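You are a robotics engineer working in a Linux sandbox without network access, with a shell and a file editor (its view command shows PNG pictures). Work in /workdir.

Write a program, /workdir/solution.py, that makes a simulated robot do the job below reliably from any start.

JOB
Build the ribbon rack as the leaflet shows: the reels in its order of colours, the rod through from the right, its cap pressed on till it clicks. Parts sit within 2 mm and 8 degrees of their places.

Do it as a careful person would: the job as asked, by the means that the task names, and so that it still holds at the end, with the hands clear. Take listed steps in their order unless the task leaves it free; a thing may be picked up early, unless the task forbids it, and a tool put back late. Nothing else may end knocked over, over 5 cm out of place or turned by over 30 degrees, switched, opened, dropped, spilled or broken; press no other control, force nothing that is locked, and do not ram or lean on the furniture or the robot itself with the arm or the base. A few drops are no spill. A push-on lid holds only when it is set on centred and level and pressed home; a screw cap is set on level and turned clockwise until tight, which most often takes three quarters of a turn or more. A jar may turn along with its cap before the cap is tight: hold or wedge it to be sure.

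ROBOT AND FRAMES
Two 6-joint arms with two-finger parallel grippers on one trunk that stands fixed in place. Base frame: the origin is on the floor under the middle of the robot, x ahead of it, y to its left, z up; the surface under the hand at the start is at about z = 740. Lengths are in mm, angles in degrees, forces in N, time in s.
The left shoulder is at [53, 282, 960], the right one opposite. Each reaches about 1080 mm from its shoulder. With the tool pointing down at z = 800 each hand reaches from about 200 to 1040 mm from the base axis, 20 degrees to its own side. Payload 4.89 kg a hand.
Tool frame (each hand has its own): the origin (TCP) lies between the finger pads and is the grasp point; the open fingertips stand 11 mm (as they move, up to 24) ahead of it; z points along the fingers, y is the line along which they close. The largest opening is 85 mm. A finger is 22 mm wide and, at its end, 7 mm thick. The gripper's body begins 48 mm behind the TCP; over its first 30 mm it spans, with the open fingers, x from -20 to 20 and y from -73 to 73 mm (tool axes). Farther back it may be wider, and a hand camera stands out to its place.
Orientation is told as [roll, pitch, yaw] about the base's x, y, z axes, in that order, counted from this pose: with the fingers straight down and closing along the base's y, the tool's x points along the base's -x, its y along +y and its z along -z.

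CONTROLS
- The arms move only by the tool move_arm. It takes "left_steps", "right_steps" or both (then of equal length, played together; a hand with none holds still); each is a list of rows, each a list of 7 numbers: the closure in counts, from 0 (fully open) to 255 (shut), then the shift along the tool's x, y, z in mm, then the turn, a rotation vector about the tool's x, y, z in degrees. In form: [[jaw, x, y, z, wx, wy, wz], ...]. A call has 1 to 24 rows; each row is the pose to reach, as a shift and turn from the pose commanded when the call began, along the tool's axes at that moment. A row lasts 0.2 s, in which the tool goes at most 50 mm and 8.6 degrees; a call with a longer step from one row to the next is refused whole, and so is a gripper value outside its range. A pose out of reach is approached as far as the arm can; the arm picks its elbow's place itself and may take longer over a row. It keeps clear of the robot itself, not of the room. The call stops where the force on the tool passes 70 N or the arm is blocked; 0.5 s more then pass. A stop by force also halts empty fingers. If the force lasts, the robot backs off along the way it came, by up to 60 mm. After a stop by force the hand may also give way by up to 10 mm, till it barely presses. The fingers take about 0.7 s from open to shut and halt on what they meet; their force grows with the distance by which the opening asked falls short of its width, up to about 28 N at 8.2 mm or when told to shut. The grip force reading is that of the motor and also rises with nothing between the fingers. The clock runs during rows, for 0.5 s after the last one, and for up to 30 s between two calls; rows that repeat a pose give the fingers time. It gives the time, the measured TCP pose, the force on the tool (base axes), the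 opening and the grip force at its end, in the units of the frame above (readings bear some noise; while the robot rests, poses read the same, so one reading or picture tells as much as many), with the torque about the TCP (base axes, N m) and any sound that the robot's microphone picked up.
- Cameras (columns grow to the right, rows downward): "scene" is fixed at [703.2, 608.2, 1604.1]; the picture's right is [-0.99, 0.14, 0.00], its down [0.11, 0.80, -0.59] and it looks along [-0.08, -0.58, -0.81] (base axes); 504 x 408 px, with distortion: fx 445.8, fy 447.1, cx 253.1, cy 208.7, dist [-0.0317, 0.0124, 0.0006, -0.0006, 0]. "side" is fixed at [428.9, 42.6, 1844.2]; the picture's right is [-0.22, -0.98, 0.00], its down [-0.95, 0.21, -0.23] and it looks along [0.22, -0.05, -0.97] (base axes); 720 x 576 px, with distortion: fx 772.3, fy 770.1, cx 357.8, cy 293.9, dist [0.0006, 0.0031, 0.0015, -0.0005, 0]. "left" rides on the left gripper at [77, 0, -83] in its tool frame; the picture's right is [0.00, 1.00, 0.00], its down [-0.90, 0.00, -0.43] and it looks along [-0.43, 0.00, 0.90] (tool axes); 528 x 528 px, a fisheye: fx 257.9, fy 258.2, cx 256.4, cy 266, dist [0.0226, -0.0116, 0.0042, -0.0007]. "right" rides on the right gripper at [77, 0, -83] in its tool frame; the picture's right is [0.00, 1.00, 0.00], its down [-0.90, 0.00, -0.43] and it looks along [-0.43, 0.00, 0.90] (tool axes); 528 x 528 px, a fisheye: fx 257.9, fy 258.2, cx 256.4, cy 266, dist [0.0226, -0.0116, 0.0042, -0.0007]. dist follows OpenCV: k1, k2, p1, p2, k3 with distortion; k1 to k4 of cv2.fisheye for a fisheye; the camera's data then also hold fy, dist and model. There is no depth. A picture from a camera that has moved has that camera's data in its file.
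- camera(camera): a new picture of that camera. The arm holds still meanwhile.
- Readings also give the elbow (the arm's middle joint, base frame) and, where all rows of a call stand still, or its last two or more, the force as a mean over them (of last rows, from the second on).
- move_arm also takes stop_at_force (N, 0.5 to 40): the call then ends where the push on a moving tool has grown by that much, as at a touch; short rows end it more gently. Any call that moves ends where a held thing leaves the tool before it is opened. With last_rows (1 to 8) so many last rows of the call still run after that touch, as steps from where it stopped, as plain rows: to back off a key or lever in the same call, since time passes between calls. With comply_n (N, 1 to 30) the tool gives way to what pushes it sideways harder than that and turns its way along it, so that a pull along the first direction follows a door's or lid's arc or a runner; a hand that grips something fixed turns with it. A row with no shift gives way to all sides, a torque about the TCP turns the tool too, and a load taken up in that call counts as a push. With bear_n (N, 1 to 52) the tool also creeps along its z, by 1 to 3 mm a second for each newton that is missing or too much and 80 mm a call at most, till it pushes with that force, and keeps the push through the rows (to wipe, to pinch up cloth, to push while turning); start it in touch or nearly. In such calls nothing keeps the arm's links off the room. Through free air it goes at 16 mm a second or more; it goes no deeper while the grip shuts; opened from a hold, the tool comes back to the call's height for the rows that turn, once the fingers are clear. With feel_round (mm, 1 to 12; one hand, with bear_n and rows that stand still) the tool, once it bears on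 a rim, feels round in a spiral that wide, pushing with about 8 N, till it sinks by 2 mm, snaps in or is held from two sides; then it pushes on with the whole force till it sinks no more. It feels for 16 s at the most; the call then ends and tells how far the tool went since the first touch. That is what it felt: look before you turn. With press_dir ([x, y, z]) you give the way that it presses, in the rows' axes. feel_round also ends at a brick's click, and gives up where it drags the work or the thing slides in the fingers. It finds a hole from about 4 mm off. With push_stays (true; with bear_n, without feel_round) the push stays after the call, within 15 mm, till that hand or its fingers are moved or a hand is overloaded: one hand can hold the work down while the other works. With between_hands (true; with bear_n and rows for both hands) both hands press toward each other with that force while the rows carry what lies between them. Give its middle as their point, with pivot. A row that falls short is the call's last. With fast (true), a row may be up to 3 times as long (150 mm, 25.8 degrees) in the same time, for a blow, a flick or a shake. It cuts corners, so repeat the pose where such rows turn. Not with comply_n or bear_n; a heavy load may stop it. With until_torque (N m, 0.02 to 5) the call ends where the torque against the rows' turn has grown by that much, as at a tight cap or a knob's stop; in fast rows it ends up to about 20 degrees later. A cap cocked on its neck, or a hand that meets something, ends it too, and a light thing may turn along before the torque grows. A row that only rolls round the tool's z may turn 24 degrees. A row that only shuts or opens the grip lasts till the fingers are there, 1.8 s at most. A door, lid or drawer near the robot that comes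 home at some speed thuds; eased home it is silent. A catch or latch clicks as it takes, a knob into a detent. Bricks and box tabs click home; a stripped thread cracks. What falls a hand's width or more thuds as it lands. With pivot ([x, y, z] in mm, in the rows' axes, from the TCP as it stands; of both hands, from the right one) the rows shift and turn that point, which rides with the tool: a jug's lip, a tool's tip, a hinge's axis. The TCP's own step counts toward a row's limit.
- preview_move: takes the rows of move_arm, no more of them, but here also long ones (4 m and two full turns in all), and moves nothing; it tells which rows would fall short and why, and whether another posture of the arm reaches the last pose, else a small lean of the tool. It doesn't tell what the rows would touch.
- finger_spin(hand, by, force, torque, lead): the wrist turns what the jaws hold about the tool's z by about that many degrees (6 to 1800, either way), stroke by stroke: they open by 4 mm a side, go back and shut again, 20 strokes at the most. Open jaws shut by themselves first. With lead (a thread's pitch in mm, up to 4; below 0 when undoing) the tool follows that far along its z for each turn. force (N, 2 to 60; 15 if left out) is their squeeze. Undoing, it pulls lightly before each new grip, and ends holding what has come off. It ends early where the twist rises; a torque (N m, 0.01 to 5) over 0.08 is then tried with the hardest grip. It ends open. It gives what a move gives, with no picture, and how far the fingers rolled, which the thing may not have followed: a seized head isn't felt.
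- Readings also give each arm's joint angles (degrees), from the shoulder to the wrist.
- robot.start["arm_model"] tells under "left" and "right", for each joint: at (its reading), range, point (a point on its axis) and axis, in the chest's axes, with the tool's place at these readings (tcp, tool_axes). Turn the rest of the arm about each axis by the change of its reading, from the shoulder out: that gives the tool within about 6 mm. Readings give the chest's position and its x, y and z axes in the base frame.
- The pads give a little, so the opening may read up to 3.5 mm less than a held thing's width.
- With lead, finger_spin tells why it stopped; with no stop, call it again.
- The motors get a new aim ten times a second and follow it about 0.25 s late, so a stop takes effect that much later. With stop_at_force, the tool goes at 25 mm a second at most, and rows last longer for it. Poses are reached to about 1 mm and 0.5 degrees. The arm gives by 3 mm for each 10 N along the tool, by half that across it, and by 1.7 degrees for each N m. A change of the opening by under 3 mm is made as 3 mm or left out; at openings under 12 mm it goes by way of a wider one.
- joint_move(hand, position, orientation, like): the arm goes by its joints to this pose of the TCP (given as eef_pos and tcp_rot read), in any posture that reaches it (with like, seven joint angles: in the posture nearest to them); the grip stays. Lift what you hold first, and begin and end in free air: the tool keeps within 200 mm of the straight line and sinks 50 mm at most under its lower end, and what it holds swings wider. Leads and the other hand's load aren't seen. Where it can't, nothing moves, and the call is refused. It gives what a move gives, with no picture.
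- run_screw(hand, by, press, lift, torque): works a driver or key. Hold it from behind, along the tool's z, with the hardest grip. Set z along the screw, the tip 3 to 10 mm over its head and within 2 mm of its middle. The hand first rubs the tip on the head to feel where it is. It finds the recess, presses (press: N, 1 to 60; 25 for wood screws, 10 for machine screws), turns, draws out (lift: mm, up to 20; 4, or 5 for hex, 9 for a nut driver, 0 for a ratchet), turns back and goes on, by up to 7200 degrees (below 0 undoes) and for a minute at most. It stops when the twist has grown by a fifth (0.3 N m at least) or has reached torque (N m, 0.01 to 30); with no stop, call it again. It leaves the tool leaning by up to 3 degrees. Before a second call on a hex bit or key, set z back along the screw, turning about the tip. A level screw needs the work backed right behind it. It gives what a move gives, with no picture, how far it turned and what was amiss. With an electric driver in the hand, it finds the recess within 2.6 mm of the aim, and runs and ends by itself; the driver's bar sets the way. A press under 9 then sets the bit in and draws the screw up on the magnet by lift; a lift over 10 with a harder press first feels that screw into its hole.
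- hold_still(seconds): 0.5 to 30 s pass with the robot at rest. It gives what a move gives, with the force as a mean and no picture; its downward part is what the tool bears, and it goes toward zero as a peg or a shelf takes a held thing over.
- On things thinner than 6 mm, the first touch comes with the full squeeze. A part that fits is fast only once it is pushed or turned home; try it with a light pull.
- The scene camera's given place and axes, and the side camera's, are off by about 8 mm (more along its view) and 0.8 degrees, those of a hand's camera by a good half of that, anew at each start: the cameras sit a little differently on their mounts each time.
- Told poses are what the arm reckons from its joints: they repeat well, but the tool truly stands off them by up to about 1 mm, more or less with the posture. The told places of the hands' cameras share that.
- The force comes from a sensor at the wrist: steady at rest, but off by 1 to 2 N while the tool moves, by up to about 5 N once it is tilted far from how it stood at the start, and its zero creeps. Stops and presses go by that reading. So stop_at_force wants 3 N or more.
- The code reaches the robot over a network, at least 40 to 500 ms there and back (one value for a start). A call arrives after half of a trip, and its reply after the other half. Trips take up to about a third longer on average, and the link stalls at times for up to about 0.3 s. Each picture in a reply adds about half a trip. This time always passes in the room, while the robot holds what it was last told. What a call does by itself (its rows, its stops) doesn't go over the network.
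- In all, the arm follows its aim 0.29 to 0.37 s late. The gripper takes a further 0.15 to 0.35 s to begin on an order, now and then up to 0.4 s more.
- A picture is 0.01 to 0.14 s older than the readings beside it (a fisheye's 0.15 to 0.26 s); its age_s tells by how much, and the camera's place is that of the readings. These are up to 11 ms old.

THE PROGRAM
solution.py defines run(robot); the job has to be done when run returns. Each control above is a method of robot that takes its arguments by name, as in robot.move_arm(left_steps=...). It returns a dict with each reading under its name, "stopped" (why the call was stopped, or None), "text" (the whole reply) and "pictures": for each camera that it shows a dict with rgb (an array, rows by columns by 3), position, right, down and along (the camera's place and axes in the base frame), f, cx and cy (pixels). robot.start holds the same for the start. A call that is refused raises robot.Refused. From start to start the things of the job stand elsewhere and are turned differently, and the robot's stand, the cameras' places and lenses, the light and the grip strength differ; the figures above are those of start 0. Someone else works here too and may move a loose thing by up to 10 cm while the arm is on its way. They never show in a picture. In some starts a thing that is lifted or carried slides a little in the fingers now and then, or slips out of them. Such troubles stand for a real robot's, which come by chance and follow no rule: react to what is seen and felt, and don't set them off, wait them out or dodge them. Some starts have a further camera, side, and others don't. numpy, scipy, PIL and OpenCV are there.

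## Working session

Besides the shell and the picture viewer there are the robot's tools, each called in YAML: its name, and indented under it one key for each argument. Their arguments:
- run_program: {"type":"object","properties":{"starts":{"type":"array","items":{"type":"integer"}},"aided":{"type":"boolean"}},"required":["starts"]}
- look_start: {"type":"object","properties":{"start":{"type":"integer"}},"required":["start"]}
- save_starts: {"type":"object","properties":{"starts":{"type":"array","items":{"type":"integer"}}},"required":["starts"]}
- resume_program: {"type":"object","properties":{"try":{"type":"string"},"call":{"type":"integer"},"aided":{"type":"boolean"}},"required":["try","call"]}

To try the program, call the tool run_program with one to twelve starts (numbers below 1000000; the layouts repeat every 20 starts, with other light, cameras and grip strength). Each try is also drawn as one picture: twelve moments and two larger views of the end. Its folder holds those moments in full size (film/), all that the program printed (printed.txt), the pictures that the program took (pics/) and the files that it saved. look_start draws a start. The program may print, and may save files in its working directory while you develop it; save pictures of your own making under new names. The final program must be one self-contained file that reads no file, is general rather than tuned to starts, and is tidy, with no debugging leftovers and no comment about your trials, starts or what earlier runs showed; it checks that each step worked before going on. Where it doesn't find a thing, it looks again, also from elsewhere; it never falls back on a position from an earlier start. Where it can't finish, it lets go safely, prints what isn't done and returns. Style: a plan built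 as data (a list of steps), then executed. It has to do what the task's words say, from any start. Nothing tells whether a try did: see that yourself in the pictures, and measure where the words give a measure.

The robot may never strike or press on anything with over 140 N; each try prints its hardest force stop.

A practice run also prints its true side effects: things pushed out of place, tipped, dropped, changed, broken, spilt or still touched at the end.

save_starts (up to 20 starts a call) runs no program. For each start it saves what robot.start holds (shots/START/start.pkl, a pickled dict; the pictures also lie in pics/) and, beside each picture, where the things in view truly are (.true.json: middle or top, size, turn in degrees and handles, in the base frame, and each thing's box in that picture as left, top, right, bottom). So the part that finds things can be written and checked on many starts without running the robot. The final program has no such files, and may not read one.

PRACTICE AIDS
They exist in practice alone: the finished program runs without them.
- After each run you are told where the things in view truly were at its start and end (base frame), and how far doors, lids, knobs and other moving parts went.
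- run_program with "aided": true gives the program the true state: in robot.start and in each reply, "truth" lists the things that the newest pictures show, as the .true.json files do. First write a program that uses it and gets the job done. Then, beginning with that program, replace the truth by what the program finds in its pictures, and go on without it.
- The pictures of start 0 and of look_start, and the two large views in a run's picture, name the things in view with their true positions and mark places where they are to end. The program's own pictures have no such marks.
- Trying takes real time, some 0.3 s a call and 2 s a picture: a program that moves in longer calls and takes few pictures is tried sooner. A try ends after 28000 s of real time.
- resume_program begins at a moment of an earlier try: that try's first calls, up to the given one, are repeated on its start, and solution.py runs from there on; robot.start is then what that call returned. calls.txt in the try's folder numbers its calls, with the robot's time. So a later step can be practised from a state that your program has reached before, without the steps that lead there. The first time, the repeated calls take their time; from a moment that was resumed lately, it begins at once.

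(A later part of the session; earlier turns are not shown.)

View /workdir/v/a.png

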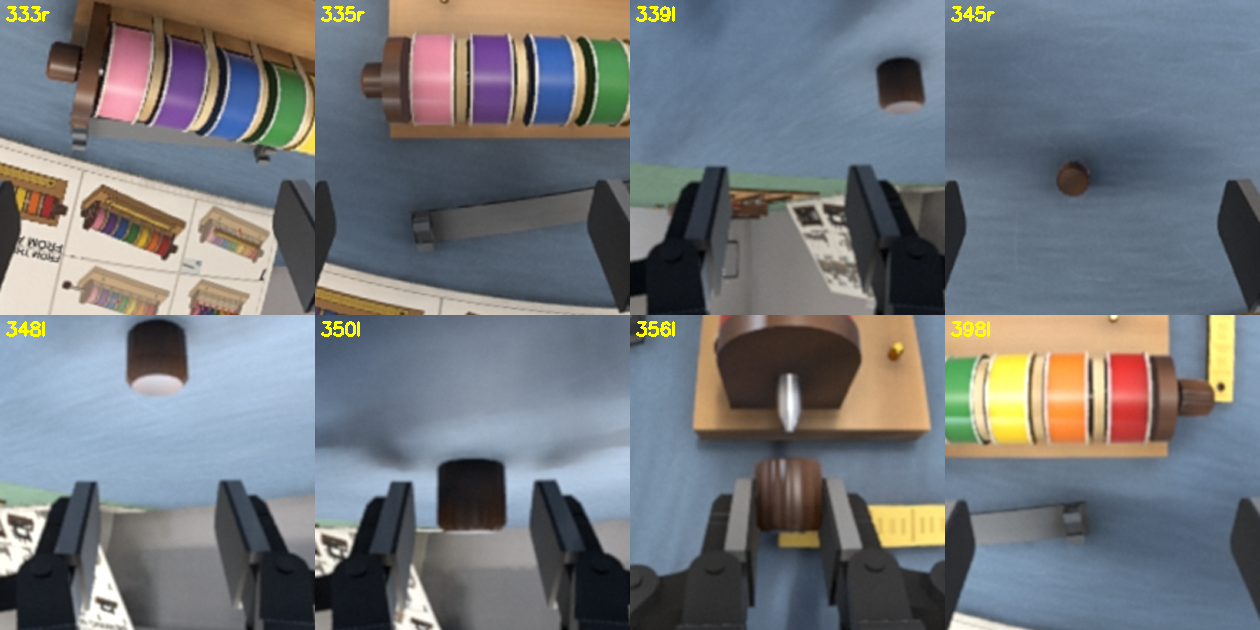

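```bash
cd /workdir; ls; wc -l src/*.py
```

```text
__pycache__
build.py
cfg.json
cr.py
dev.py
e1.py
ed.py
ends.py
fit2.py
fit3.py
fit_base.py
geo.py
lib0.py
mont.py
mx.py
o1
o2
off.py
ov.py
pics
prog.py
pv.py
raw.py
rp.py
runs
shots
sm.py
solution.py
solution_029.py
solution_048.py
sq.py
src
src_018
src_019
src_025
src_032
src_035
src_041
src_043
src_047
start0
t1.py
t2.py
t3.py
t_all.py
t_arms.py
t_base.py
t_bias.py
t_cap.py
t_cap2.py
t_case.py
t_col.py
t_doubt.py
t_doubt2.py
t_doubt3.py
t_drag.py
t_feed.py
t_find.py
t_find2.py
t_find3.py
t_grip.py
t_hue0.py
t_hue1.py
t_hue2.py
t_hue3.py
t_hue4.py
t_hue5.py
t_hue6.py
t_hue7.py
t_hue8.py
t_hue9.py
t_ik.py
t_land.py
t_land1.py
t_mem.py
t_neg.py
t_plan.py
t_prop.py
t_rival.py
t_rod.py
t_scan.py
t_shows.py
t_view.py
t_way.py
t_z.py
tail_dev.py
tail_probe.py
tail_survey.py
tr.py
v
xb.npy
xb2.npy
    29 src/00_head.py
   214 src/10_geometry.py
   300 src/20_parts.py
   481 src/30_vision.py
   161 src/40_arm.py
   318 src/50_bench.py
   128 src/60_grips.py
   279 src/70_handling.py
   346 src/80_steps.py
    81 src/90_plan.py
  2337 total
```

```bash
cd /workdir; cat src/80_steps.py
```

```text
# --------------------------------------------------------------------------
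# The steps. Each one checks its own result and raises Setback if it is wrong.
# --------------------------------------------------------------------------
LIGHT_GUARD = 4.0                   # N, less than it takes to shove the full rack
HARDEST_PRESS = 52.0                # N on the cap
CLOSEST_PRESS = 294.0               # mm between the hands; any closer, and there is no cap between them


def spot(bench, thing, views):
    """Finds a thing that lies in its usual way."""
    guesses = bench.search(thing, views, thing.kind.rests[:1])
    if guesses and guesses[0].merit > SURE:
        bench.note(thing, guesses[0].pose)
    else:
        bench.find(thing)


def survey(bench):
    """Finds the table and the kit, and calibrates the hands' cameras on the base."""
    things = bench.things
    for thing in things.values():
        thing.pose = thing.leeway = None
    views = bench.overview()
    middle, foot = find_table(views)
    bench.table = middle[0] - 390, foot[0] + 170, middle[1] - 585, middle[1] + 585
    bench.note(bench.room, on_table(*foot, 0))
    spot(bench, bench.base, views)
    angles = (-80, 25), (-35, 50), (0, 5), (45, 35), (90, 15)
    close = (bench.look_at(hand, bench.base.middle, 230, yaw if hand is bench.right else -yaw, slant)
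             for hand in (bench.right, bench.left) for yaw, slant in angles)
    bench.note(bench.base, calibrate(bench.hands, close, bench.base, [bench.room]))

    full = Thing("holder", FULL_HOLDER, "wood")
    spot(bench, full, views)
    bench.note(things["holder"], full.pose)
    sort_plates(bench, [full.pose @ pose(slot) for slot in HOLDER_SLOTS], views)
    sort_reels(bench, views)
    spot(bench, things["ruler"], views)
    spot(bench, things["rod"], views)
    rod = things["rod"].pose
    bench.note(things["stand"], on_table(*place(rod, (-116, 0, 0))[:2], heading(rod)))
    spot(bench, things["cap"], views)


def sort_plates(bench, slots, views):
    """The two darkest plates in the holder are the cheeks."""
    search = Search(Thing("plate", DIVIDER), views, [])

    def lightness(slot):
        top = place(slot, np.c_[np.zeros(12), arc(14, (0, 48), step=30)])
        return np.median([sample(views[v].tones, views[v].project(top))[:, 2] for v in search.best_views(top[0], 3)])

    slots = sorted(slots, key=lightness)
    for kind, own in ((CHEEK, slots[:2]), (DIVIDER, slots[2:])):
        plates = [thing for thing in bench.things.values() if thing.kind is kind]
        for plate, slot in zip(plates, sorted(own, key=lambda slot: slot[1, 3])):
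            bench.note(plate, slot, LOOSE)


def name_reels(bench, errors):
    """The reel that each of some sightings is, given their colour errors; no reel is named twice."""
    table = np.array([list(row.values()) for row in errors]).reshape(-1, len(RIBBONS))
    return {row: bench.reels[column] for row, column in zip(*linear_sum_assignment(table ** 2))}


def sort_reels(bench, views):
    """Finds the reels by their shape, then tells them apart by colour."""
    any_reel, found = Thing("reel", REEL), []
    for guess in bench.search(any_reel, views, REEL.rests[:1]):
        if guess.merit > SURE and all(gap(guess.pose, other)[0] > 40 for other in found):
            found.append(guess.pose)
    search = Search(any_reel, views, [])
    for row, reel in name_reels(bench, [search.colour_errors(at) for at in found]).items():
        bench.note(reel, found[row])
    for reel in bench.reels:
        if reel.leeway is None:
            bench.find(reel)


def well_placed(at):
    return abs(wrap(heading(at) + 90)) < 20 and 500 < at[0, 3] < 790 and abs(at[1, 3]) < 160 and at[2, 2] > 0.999


def face_base(bench):
    """Stands the base with its pegs toward the robot, where both hands reach both of its ends."""
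    base = bench.base
    if well_placed(base.pose):
        return
    skyline = bench.skyline(base)
    footprint = np.array(list(itertools.product(np.linspace(-1, 1, 27), np.linspace(-1, 1, 11), [0])))

    def crowding(at):
        return sum(weight * sample(skyline, TableMap.cells(place(at, footprint * (127 + margin, 53 + margin, 0)))).any()
                   for margin, weight in ((0, 1e4), (15, 150), (35, 80)))

    places = itertools.starmap(on_table, itertools.product(range(520, 760, 15), range(-135, 136, 15), (-102, -90, -78)))
    goal = min(places, key=lambda at: crowding(at) + gap(at, on_table(640, 0, -90))[0] + 5 * abs(heading(at) + 90))
    errand = BASE.pinches[0], [goal], 18 * Z
    grip = take(bench, base, *errand)
    if grip:
        set_down(bench, grip.hand, goal)
    else:
        move_aside(bench, base, lambda at: choose_grip(bench, base, at, *errand))
    if not well_placed(base.pose):
        raise Setback("the base does not face the robot")


def hand_for(bench, x):
    return bench.right if x > 0 else bench.left


def rack_views(bench, x):
    """Pictures of the rack about a place along it, from the front and from above."""
    x = np.clip(x, -80, 80)
    target, ahead = place(bench.base.pose, (x, AXIS_Y, AXIS_Z)), heading(bench.base.pose) + 90
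    views = [bench.look_at(hand_for(bench, x), target, 215, ahead + yaw, slant)
             for yaw, slant in ((x / 5, 50), (0, 8))]
    bench.sight(bench.base, views, 2, 1)
    return views


def is_seated(bench, thing, views):
    """Looks whether a part is in its seat, with more pictures where the given ones leave a doubt."""
    if not (views and bench.shows_in_rack(thing, views) and sits(bench, thing)):
        if not bench.shows_in_rack(thing, rack_views(bench, thing.home[0, 3])):
            bench.lose(thing)
    seated = thing.leeway is not None and sits(bench, thing)
    thing.seat = inverse(bench.base.pose) @ thing.pose if seated else None
    return seated


def check_seat(bench, thing, views=None):
    if not is_seated(bench, thing, views):
        bench.done.discard(thing.name)
        raise Setback(f"the {thing.name} does not sit in its place")


def leaning(bench, thing):
    """A plate that has jammed aslant in its slot would stand in the way of the reels to come."""
    only_plates = all(part.kind in PLATES for part in bench.riders(bench.base))
    return only_plates and seat_error(bench, thing)[1] > 2


def clear_seat(bench, thing):
    """Lays out on the table any reel that has got into another one's place."""
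    for other in bench.known(thing):
        if other.kind is thing.kind is REEL and gap(other.pose, bench.base.pose @ thing.home)[0] < 20:
            move_aside(bench, other, lambda at: abs(at[2, 0]) > 0.9)


def seat_part(bench, thing):
    """Sets a cheek, a divider, a reel or the ruler into the base."""
    if sits(bench, thing, (4, 4, 4)) and is_seated(bench, thing, None) and not leaning(bench, thing):
        return
    if thing.kind is not RULER and bench.tip_inside():
        raise Setback(f"the rod is in the way of the {thing.name}")
    for _ in range(3):
        clear_seat(bench, thing)
        grip = fetch(bench, thing)
        let_in(bench, grip)
        thing.pose = bench.base.pose @ thing.home
        views = [release(bench, grip.hand, LOOSE)]
        bench.sight(bench.base, views, 2, 1)
        check_seat(bench, thing, views)
        if not leaning(bench, thing):
            return


def thirds(parts):
    """The middle of each third of the rack, and the parts that belong there."""
    return [(x, [part for part in parts if abs(part.home[0, 3] - x) < 41]) for x in (-80, 0, 80)]


def inspect(bench):
    """Looks the whole rack over; the step of a part that is amiss comes due again."""
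    seats, errors = [], []
    for x, parts in thirds(bench.riders(bench.base)):
        views = rack_views(bench, x)
        for part in parts:
            check_seat(bench, part, views)
            if leaning(bench, part):
                bench.done.discard(part.name)
            if part.kind is REEL:
                seats.append(part.seat)
                errors.append(bench.searcher(part, views).colour_errors(part.pose))
                errors[-1][part.paint] *= 0.9
    mistaken = {reel: seats[row] for row, reel in name_reels(bench, errors).items() if reel.seat is not seats[row]}
    for reel, seat in mistaken.items():
        bench.lose(reel)
        bench.note(reel, bench.base.pose @ seat, LOOSE)
    if mistaken:
        raise Setback("the reels are not in the leaflet's order")


def watch_rod(bench, hand):
    """Pictures of the rod's way in, by the hand that holds it and by the other one."""
    mouth = place(bench.base.pose, (CHEEK_FACE + 30, AXIS_Y, AXIS_Z))
    ahead, watcher = heading(bench.base.pose) + 90, bench.other(hand)
    views = [bench.look_at(watcher, mouth, 220, ahead + yaw, slant) for yaw, slant in ((-40, 20), (-15, 62))]
    return views + [hand.look()]


def feed_rod(bench, grip):
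    """Leads the held rod through the holes as far as the fingers can go; the other hand watches the base."""
    hand, rod, watcher = grip.hand, grip.hand.load, bench.other(grip.hand)
    stages = np.linspace(ROD_LENGTH - 15, grip.short, 4)
    for nudge in 2 * NUDGES:
        line_up(bench, grip, np.add(ROD.approach, (0, *nudge)), lambda: watch_rod(bench, hand))
        bench.look_at(watcher, place(bench.base.pose, (-50, 0, 30)), 240, heading(bench.base.pose) + 80, 45)
        aims, before = [tool_at(bench, grip, (stage, *nudge)) for stage in stages], bench.base.pose
        for aim in aims:
            stopped = hand.move(aim, mm=5, guard=LIGHT_GUARD)
            bench.sight(bench.base, [watcher.look()], 5, 1)
            if stopped or not close_by(before, bench.base.pose, 3, 1):
                break
        if rack_x(bench, rod.pose) - CHEEK_FACE < ROD.short + 3:
            return
        unthread(bench, hand)
    raise Setback("the rod does not pass the holes")


def upright(bench, hand, x, z):
    """The tool pointing down over the rod's axis, with the camera toward the middle of the rack."""
    outward = 1 if hand is bench.right else -1
    return bench.base.pose @ pose((x, AXIS_Y, z), np.diag([-outward, outward, -1.0]))


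def pusher(bench, hand, x):
    """The tool's pose with the side of the shut fingers at x on the rod's axis."""
    return upright(bench, hand, x, AXIS_Z + fingertip(0) - 11) @ pose(-11 * X)


def push_knob(bench):
    """The right hand's shut fingers push the rod's knob up to the cheek, and stay behind it."""
    hand, rod = bench.right, bench.things["rod"]
    hand.set_jaw(0)
    bench.travel(hand, pusher(bench, hand, rack_x(bench, rod.pose) + KNOB_LENGTH + 30))
    hand.move(pusher(bench, hand, CHEEK_FACE + KNOB_LENGTH - 1.5), mm=4, guard=LIGHT_GUARD)
    rod.pose = bench.base.pose @ pose((rack_x(bench, hand.tool) - 11 - KNOB_LENGTH, AXIS_Y, ROD_Z))


def step_back(bench, hand):
    """Draws pushing fingers back from the rack's end and lifts them."""
    back = hand.tool @ pose(-10 * X)
    hand.move(back, shifted(back, 60 * Z), mm=15)


def thread_rod(bench, rod):
    """Looks the rack over, leads the rod in from the right and pushes it home."""
    hand = bench.right
    if not sits(bench, rod, (ROD.short + 10, 2, 3)):
        if bench.tip_inside():
            fetch(bench, rod, [hand])
            put_away(bench, hand)
        inspect(bench)
        grip = fetch(bench, rod, [hand])
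        bench.travel(hand, tool_at(bench, grip, ROD.approach))
        feed_rod(bench, grip)
        release(bench, hand, LOOSE)
    push_knob(bench)
    step_back(bench, hand)
    check_seat(bench, rod)


def start_cap(bench, cap):
    """Takes the cap and slips it over the rod's tip, with the other hand behind the knob."""
    grip = fetch(bench, cap, [bench.left])
    bench.travel(grip.hand, tool_at(bench, grip, CAP.approach))
    push_knob(bench)
    bench.right.backing = True
    for nudge in 2 * NUDGES:
        line_up(bench, grip, np.add(CAP.approach, (0, *nudge)))
        grip.hand.move(tool_at(bench, grip, (-grip.short, *nudge)), mm=2.5, guard=GUARD)
        if seat_error(bench, cap)[0][0] > -CAP.short:
            return release(bench, grip.hand, LOOSE)
        grip.hand.move(tool_at(bench, grip, (CAP.approach[0], *nudge)), mm=5)
    raise Setback("the cap does not go over the rod")


def squeeze(bench):
    """Both hands' shut fingers close in on cap and knob till the cap clicks, then draw back."""
    link, axis = bench.left.link, bench.base.pose[:3, 0]

    def advance(mm):
        link.call("move_arm", **{f"{hand.side}_steps": [[SHUT, mm, 0, 0, 0, 0, 0]] * 2 for hand in bench.hands})
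        return np.subtract(bench.right.reading("force"), bench.left.reading("force")) @ axis / 2

    unloaded, gone = advance(-2), 0
    while not link.clicked and gone < 26 and gap(bench.left.tool, bench.right.tool)[0] > CLOSEST_PRESS:
        gone += 0.8
        if abs(advance(0.8) - unloaded) > HARDEST_PRESS:
            break
    advance(-gone - 5)


def press_cap(bench, cap):
    """Sets the cap on the rod's left end and presses it on till it clicks."""
    hand = bench.left
    if sits(bench, cap, (CAP.short + 3, 1, 1)):
        push_knob(bench)
        bench.right.backing = True
    else:
        start_cap(bench, cap)
    if not bench.shows_in_rack(cap, rack_views(bench, -CHEEK_X)):
        bench.lose(cap)
        raise Setback("the cap has not stayed on the rod")
    hand.set_jaw(0)
    bench.travel(hand, pusher(bench, hand, rack_x(bench, cap.pose) - CAP_LENGTH - 10))
    hand.move(pusher(bench, hand, -CHEEK_FACE - CAP_LENGTH), mm=2.5, guard=3)
    squeeze(bench)
    bench.right.backing = False
    for pressing in bench.hands:
        step_back(bench, pressing)
    check_seat(bench, cap)
    if not hand.link.clicked:
        raise Setback("the cap has not clicked")


def slide(bench, part):
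    """Takes a reel, or the cap with the rod, by its rim and slides it along the axis to its place."""
    hand, width = hand_for(bench, part.home[0, 3]), part.kind.pinches[0].width
    beside, height = -19 * (part.kind is CAP), AXIS_Z + fingertip(width) - 9
    tool = upright(bench, hand, rack_x(bench, part.pose) + beside, height)
    hand.set_jaw(width + 12)
    bench.travel(hand, shifted(tool, 45 * Z))
    if not hand.move(tool, mm=5, guard=GUARD):
        hand.fingers(width - 3)
        hand.move(upright(bench, hand, part.home[0, 3] + beside, height + 0.4), mm=1)
        hand.fingers(width + 10)
    hand.move(shifted(hand.tool, 45 * Z), mm=20)


def centre_parts(bench):
    """Brings back the rod and the reels where threading and pressing have shifted them."""
    for x, parts in thirds([thing for thing in bench.things.values() if thing.kind in (CAP, REEL)]):
        for _ in range(5):
            views = rack_views(bench, x)
            astray = [p for p in parts if bench.shows_in_rack(p, views) and abs(seat_error(bench, p)[0][0]) > 1.1]
            if not astray:
                break
            for part in reversed(astray):
                slide(bench, part)
        else:
            raise Setback(f"the {astray[0].name} does not stay in its place")
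```

```bash
cd /workdir; cat src/70_handling.py src/90_plan.py
```

```text
# --------------------------------------------------------------------------
# Taking parts up, setting them down and letting them into their seats
# --------------------------------------------------------------------------
GUARD = 6.0                         # N at which a careful move stops
NUDGES = 0.6 * np.array([(0, 0), (0, 0), (1, 0), (-1, 0), (0, 1), (0, -1), (1, 1), (-1, -1), (1, -1), (-1, 1)])


def off_the_table(tool, pinch):
    lowest = place(tool, gripper_shape(pinch.width).corners)[:, 2].min()
    return shifted(tool, max(0, TABLE + 1.2 - lowest) * Z)


def squared(held, hold):
    """A part's pose in the tool's frame, once the closing pads have centred it and set it square."""
    spin = rotation_vector(held[:3, :3] @ hold[:3, :3])[1]
    return pose(place(held, hold[:3, 3]) * (1, 0, 1)) @ turn(Y, spin) @ inverse(hold)


def rack_x(bench, at):
    return (inverse(bench.base.pose) @ at)[0, 3]


def unthread(bench, hand):
    """Swings a rod that the hand holds in the rack level and draws it out; lifted, it would take parts along."""
    rod = hand.load
    if rod and rod.kind is ROD and bench.tip_inside():
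        hole, axis = bench.first_hole, bench.base.pose[:3, 0]
        level = pose(hole, rotation(np.degrees(np.cross(rod.pose[:3, 0], axis)))) @ shifted(hand.tool, -hole)
        depth = CHEEK_FACE + ROD.approach[0] - rack_x(bench, rod.pose)
        hand.move(level, shifted(level, depth * axis), mm=4)


def draw_out(bench, hand):
    """Draws a part that has just been gripped sideways from under whatever overhangs it."""
    thing = hand.load
    snug = min(0, bench.clearance(thing.shape, [thing.pose], thing))

    def room(shifts):
        moves = np.array([pose(shift) for shift in shifts])
        return min(bench.clearance(thing.shape, moves @ thing.pose, thing),
                   bench.clearance(hand.shape, moves @ hand.tool, thing))

    def merit(step):
        aside, up = room([step / 3, 2 * step / 3, step]), room(step + np.outer(range(6, 60, 6), Z))
        return min(aside - snug, 0.5) + min(up, 5) - norm(step) / 30

    if room(np.outer(range(6, 60, 6), Z)) < snug - 1:
        steps = [np.array([*side, 2]) for mm in (12, 24, 36) for side in arc(mm, step=30)]
        hand.move(shifted(hand.tool, max(steps, key=merit)), mm=5, guard=GUARD)


def take(bench, thing, pinch, goals, way, hands=None):
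    """Picks a thing up with a grip that suits one of the goals. Gives the grip, or None if there is none."""
    for _ in range(4):
        grip = choose_grip(bench, thing, thing.pose, pinch, goals, way, hands)
        if grip is None:
            return None
        hand, thing.pose = grip.hand, grip.start
        hand.set_jaw(pinch.wide)
        thing.spurned.append(grip.start @ grip.tool)
        bench.travel(hand, shifted(grip.start @ grip.tool, LOOK_FROM * Z))
        bench.sight(thing, [hand.look()])
        if not close_by(thing.pose, grip.start, 4, 5):
            thing.spurned.pop()
            continue
        tool = off_the_table(thing.pose @ grip.tool, pinch)
        hand.move(shifted(tool, 0.8 * LOOK_FROM * Z), tool, mm=5, guard=GUARD)
        bench.sight(thing, [hand.look()], any_way=False)
        tool = off_the_table(thing.pose @ grip.tool, pinch)
        if not close_by(hand.tool, tool, 1.5, 3) and close_by(hand.tool, tool, 5, 6):
            hand.move(tool, mm=2.5, guard=GUARD)
        if close_by(hand.tool, tool, 2.5, 4):
            hand.fingers(0)
            if max(-4, 2 - pinch.width) < hand.width - pinch.width < 2.5:
                hand.load, hand.pinch, hand.held = thing, pinch, squared(inverse(hand.tool) @ thing.pose, grip.tool)
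                thing.seat = None
                unthread(bench, hand)
                draw_out(bench, hand)
                return grip
            hand.fingers(pinch.wide)
        hand.move(shifted(hand.tool, LOOK_FROM * Z))
    raise Setback(f"the {thing.name} could not be gripped")


def release(bench, hand, leeway):
    """Lets go, draws the hand up along its pads and looks where the part has stayed."""
    thing, hand.load = hand.load, None
    thing.leeway, thing.spurned = leeway, []
    hand.fingers(hand.pinch.loose)
    closing = hand.tool[:3, 1]
    clear = shifted(hand.tool, 24 * unit(Z - closing * closing[2]))
    hand.move(between(hand.tool, clear, 0.5), clear, shifted(clear, 36 * Z), mm=20)
    return hand.look()


def elbow_room(bench, thing, points):
    """How far each of some points is from the other things and from the table's edge."""
    free = np.uint8((bench.skyline(thing) == 0) & TableMap.area(*bench.table))
    return sample(cv2.distanceTransform(free, cv2.DIST_L2, 5), TableMap.cells(points)) * TableMap.CELL


def free_spots(bench, thing, wish, margin=45):
    """Places within both hands' reach with room for a thing and a hand round it, the nearest first."""
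    spots = np.array(list(itertools.product(range(420, 760, 20), range(-260, 261, 20))), float)
    lack = np.maximum(0, thing.shape.radius + margin - elbow_room(bench, thing, spots))
    return spots[np.argsort(norm(spots - wish[:2], axis=1) + 12 * lack)]


def resting_poses(kind, spot, rests):
    yaws = range(0, 360, 60) if kind.shape.radius < 60 else (90, -90)
    return [on_table(*spot, yaw) @ shifted(rest, -place(rest, kind.shape.middle) * (1, 1, 0)) @ twin
            for rest in rests for twin in kind.twins for yaw in yaws]


def set_down(bench, hand, goal):
    """Puts what the hand holds on the table."""
    thing = hand.load
    bench.travel(hand, shifted(goal @ inverse(hand.held), 18 * Z))
    if thing is not bench.base:
        bench.shows_held(hand, [hand.look()])
    tool = off_the_table(goal @ inverse(hand.held), hand.pinch)
    hand.move(shifted(tool, 8 * Z), tool, mm=3, guard=GUARD)
    thing.pose = goal
    bench.sight(thing, [release(bench, hand, RESTING)])


def put_away(bench, hand):
    """Puts what the hand holds on a free place: in a stable way if the grip allows one, else as it hangs."""
    thing, skyline = hand.load, bench.skyline(hand.load)
    spots = free_spots(bench, thing, thing.middle)
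    for spot in spots[:40:4]:
        goals = resting_poses(thing.kind, spot, hand.pinch.onto)
        if thing.kind.round:
            goals = [goal @ turn(X, roll) for goal in goals for roll in range(0, 360, 30)]
        for goal in sorted(goals, key=lambda goal: gap(goal, thing.pose)[1] + 3 * tilt(goal @ inverse(hand.held))):
            tool = goal @ inverse(hand.held)
            if (tilt(tool) < STEEPEST and off_the_table(tool, hand.pinch)[2, 3] - tool[2, 3] < 12
                    and bench.arm_room(hand, tool, skyline) > 0 and bench.clearance(hand.shape, [tool], thing) > 5):
                return set_down(bench, hand, goal)
    lowest = place(thing.pose, thing.shape.corners)[:, 2].min()
    set_down(bench, hand, shifted(thing.pose, (*(spots[0] - thing.middle[:2]), TABLE - lowest)))


def free_steps(bench, thing):
    """The level shifts by which a thing can slide toward more room, the most promising few."""
    points = place(thing.pose, thing.shape.points)

    def room(step):
        return bench.clearance(thing.shape, [shifted(thing.pose, step * i / 12) for i in range(1, 13)], thing)

    snug = min(1, room(0 * X))
    steps = [np.array([*side, 0]) for mm in (15, 35, 60) for side in arc(mm, step=15)]
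    steps = [step for step in steps if room(step) > snug - 1]
    return sorted(steps, key=lambda step: -elbow_room(bench, thing, points + step).mean())[:8]


def touches(thing, step):
    """Where a fingertip can shift a thing by a step: low behind it, or bearing on its top."""
    points, ahead = place(thing.pose, thing.shape.points), unit(step)
    in_line = points[np.abs((points - thing.middle) @ np.cross(Z, ahead)) < 12]
    behind = thing.middle + (((in_line - thing.middle) @ ahead).min() - 17) * ahead
    yield np.r_[behind[:2], max(points[:, 2].min(), TABLE) + 1.5], step + 6 * ahead, False
    length = np.diag(thing.shape.high - thing.shape.low)
    for share in (0, -0.38, 0.38):
        over = place(thing.pose, thing.shape.middle + share * max(length, key=norm))[:2]
        yield np.r_[over, points[norm(points[:, :2] - over, axis=1) < 13, 2].max(initial=TABLE)], step, True


def drag(bench, thing):
    """Slides a thing toward more room with shut fingers, each time in another way. Tells whether it could."""
    skyline, fingers = bench.skyline(thing), gripper_shape(0)
    options = [touch for step in free_steps(bench, thing) for touch in touches(thing, step)]
    options.sort(key=lambda touch: bench.chance.random() + 0.5 * touch[2])
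    hands = sorted(bench.hands, key=lambda hand: hand.sided(thing.pose)[1, 3])
    for (tip, step, bearing), lean, yaw in itertools.product(options, (0, 15, 30), range(0, 360, 30)):
        tool = pose(tip) @ turn(Z, yaw) @ turn(Y, lean) @ pose(fingertip(0) * Z, DOWN)
        tool = shifted(tool, (tip[2] - place(tool, fingers.corners)[:, 2].min()) * Z)
        way = [shifted(tool, shift) for shift in (LOOK_FROM * Z, 20 * Z, 0 * Z, step / 2, step)]
        if bench.clearance(fingers, way, thing) < 1.2 or bench.clearance(fingers, way[:2 if bearing else 3]) < 1.2:
            continue
        hand = next((hand for hand in hands if min(bench.arm_room(hand, at, skyline) for at in way) > 0), None)
        if hand:
            hand.set_jaw(0)
            bench.travel(hand, way[0])
            hand.move(way[1], shifted(tool, -8 * bearing * Z), mm=3, guard=GUARD)
            start = shifted(hand.tool, -2.5 * bearing * Z)
            hand.move(start, shifted(start, step), mm=4, guard=3 * GUARD)
            hand.move(shifted(hand.tool, LOOK_FROM * Z), mm=20)
            return True
    return False


def move_aside(bench, thing, handy):
    """Lays a thing in the open, if possible in a handy pose; where there is no room for any pinch, drags it."""
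    spots = free_spots(bench, thing, np.array([540, 40]))[:12:8]

    @functools.lru_cache(maxsize=None)
    def goals(pinch, picky):
        poses = [goal for spot in spots for goal in resting_poses(thing.kind, spot, pinch.onto)]
        return [goal for goal in poses if not picky or handy(goal)]

    for picky, slack, pinch in itertools.product((True, False), (18, 8), thing.kind.pinches):
        grip = goals(pinch, picky) and take(bench, thing, replace(pinch, slack=slack), goals(pinch, picky), 18 * Z)
        if grip:
            return set_down(bench, grip.hand, grip.goal)
    dragged = drag(bench, thing)
    thing.leeway, thing.spurned = None, []
    if not dragged:
        raise Setback(f"no hand can get at the {thing.name}")


def seat_error(bench, thing):
    """Shift along the rack's axes, and angle, by which a part is off its place."""
    now, home, kind = inverse(bench.base.pose) @ thing.pose, thing.home, thing.kind
    ways = [now @ twin for twin in kind.twins]
    angle = min(gap(rolled_like(way, home) if kind.round else way, home)[1] for way in ways)
    return place(now, kind.shape.middle) - place(home, kind.shape.middle), angle


def sits(bench, thing, play=(0, 0, 0)):
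    shift, angle = seat_error(bench, thing)
    return norm(np.maximum(np.abs(shift) - play - thing.kind.play * X, 0)) < 1.8 and angle < 7


def fetch(bench, thing, hands=None):
    """Takes a thing so that it can go to its seat; the grip's goal is given in the rack's frame."""
    kind = thing.kind
    for _ in range(4):
        if thing.leeway is None:
            bench.find(thing)
        rack = bench.base.pose
        goals = [rack @ thing.home @ turn(X, lean) @ twin for lean in kind.leans for twin in kind.twins]
        errand = kind.pinches[0], goals, rack[:3, :3] @ kind.approach, hands
        grip = take(bench, thing, *errand)
        if grip:
            grip.goal = inverse(rack) @ grip.goal
            return grip
        move_aside(bench, thing, lambda at: choose_grip(bench, thing, at, *errand))
    raise Setback(f"no grip brings the {thing.name} to its seat")


def tool_at(bench, grip, shift):
    """The tool's pose with the held part shifted off its seat along the rack's axes."""
    return bench.base.pose @ shifted(grip.goal, shift) @ inverse(grip.hand.held)


def line_up(bench, grip, shift, pictures=None):
    """Measures part and base and corrects the hand, till the part stands at a shift from its seat."""
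    for _ in range(4):
        bench.measure(grip.hand, pictures() if pictures else [grip.hand.look()])
        unthread(bench, grip.hand)
        tool = tool_at(bench, grip, shift)
        settled, near = (close_by(grip.hand.tool, tool, *limits) for limits in ((2, 1.2), (12, 15)))
        if near:
            grip.hand.move(tool, mm=20)
        else:
            bench.travel(grip.hand, tool)
        if settled:
            break
    if not near:
        raise Setback(f"the {grip.hand.load.name} cannot be lined up with its seat")


def let_in(bench, grip):
    """Lowers the held part into its seat; after a touch on the way it lifts and lines up anew."""
    hand, thing = grip.hand, grip.hand.load
    above = np.array(thing.kind.approach, float)
    bench.travel(hand, tool_at(bench, grip, above))
    for nudge in NUDGES * max(1, thing.kind.play):
        line_up(bench, grip, above + (*nudge, 0))
        depths = np.r_[above[2]:14:-5, 14:grip.short:-2.5, grip.short]
        hand.move(*(tool_at(bench, grip, (*nudge, depth)) for depth in depths[1:]), mm=5.1, guard=GUARD)
        left = seat_error(bench, thing)[0][2]
        if left < thing.kind.short + 1:
            return
        hand.move(shifted(hand.tool, (above[2] - left) * Z), mm=15)
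    raise Setback(f"the {thing.name} does not go into its seat")


# --------------------------------------------------------------------------
# The plan, in the leaflet's order
# --------------------------------------------------------------------------
@dataclass
class Step:
    title: str                      # for a part, its name
    action: callable
    seat: np.ndarray = None         # the part's place in the rack


PLAN = [
    Step("finding the kit", survey),
    Step("standing the base", face_base),
    Step("left cheek", seat_part, pose((-CHEEK_X, AXIS_Y, SLOT_FLOOR))),
    Step("right cheek", seat_part, pose((CHEEK_X, AXIS_Y, SLOT_FLOOR))),
    *(Step(f"divider {n}", seat_part, pose(((n - 3.5) * PITCH, AXIS_Y, SLOT_FLOOR))) for n in range(1, 7)),
    Step("the check before the reels", inspect),
    *(Step(f"{colour} reel", seat_part, pose(((n - 3) * PITCH, AXIS_Y, AXIS_Z))) for n, colour in enumerate(RIBBONS)),
    Step("rod", thread_rod, pose((CHEEK_FACE, AXIS_Y, ROD_Z))),
    Step("cap", press_cap, pose((-CHEEK_FACE - 1.7, AXIS_Y, ROD_Z))),
    Step("ruler", seat_part, pose((0, PEG_Y, BASE_TOP))),
    Step("centring rod and reels", centre_parts),
    Step("the last check", inspect),
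]
ATTEMPTS = 15


def free_hands(bench):
    for hand in bench.hands:
        hand.backing = False
        unthread(bench, hand)
        hand.move(shifted(hand.tool, max(0, TABLE + 140 - hand.tool[2, 3]) * Z), mm=25)
    for hand in bench.hands:
        if hand.load:
            put_away(bench, hand)


def recover(bench, setbacks):
    """Lifts the hands, empties the fingers and finds what is lost; now and then looks the rack over, too."""
    free_hands(bench)
    if PLAN[0].title in bench.done:
        for thing in bench.things.values():
            if thing.leeway is None:
                bench.find(thing)
        if setbacks % 5 == 4 and not bench.tip_inside():
            inspect(bench)


def withdraw(bench):
    with contextlib.suppress(Setback):
        free_hands(bench)
    for hand in bench.hands:
        with contextlib.suppress(Setback):
            bench.park(hand)


def carry_out(bench, step):
    if step.seat is None:
        step.action(bench)
    else:
        bench.things[step.title].home = step.seat
        step.action(bench, bench.things[step.title])
    bench.done.add(step.title)


def run(robot):
    bench, setbacks, troubled = Bench(robot), collections.Counter(), False
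    while due := [step for step in PLAN if step.title not in bench.done]:
        if setbacks[due[0].title] == ATTEMPTS:
            break
        try:
            if troubled:
                recover(bench, setbacks[due[0].title])
            carry_out(bench, due[0])
            troubled = False
        except Setback as setback:
            print(f"{due[0].title}: {setback}")
            setbacks[due[0].title] += 1
            troubled = True
    withdraw(bench)
    print("not done: " + ", ".join(step.title for step in due) if due else "the rack is built")
```

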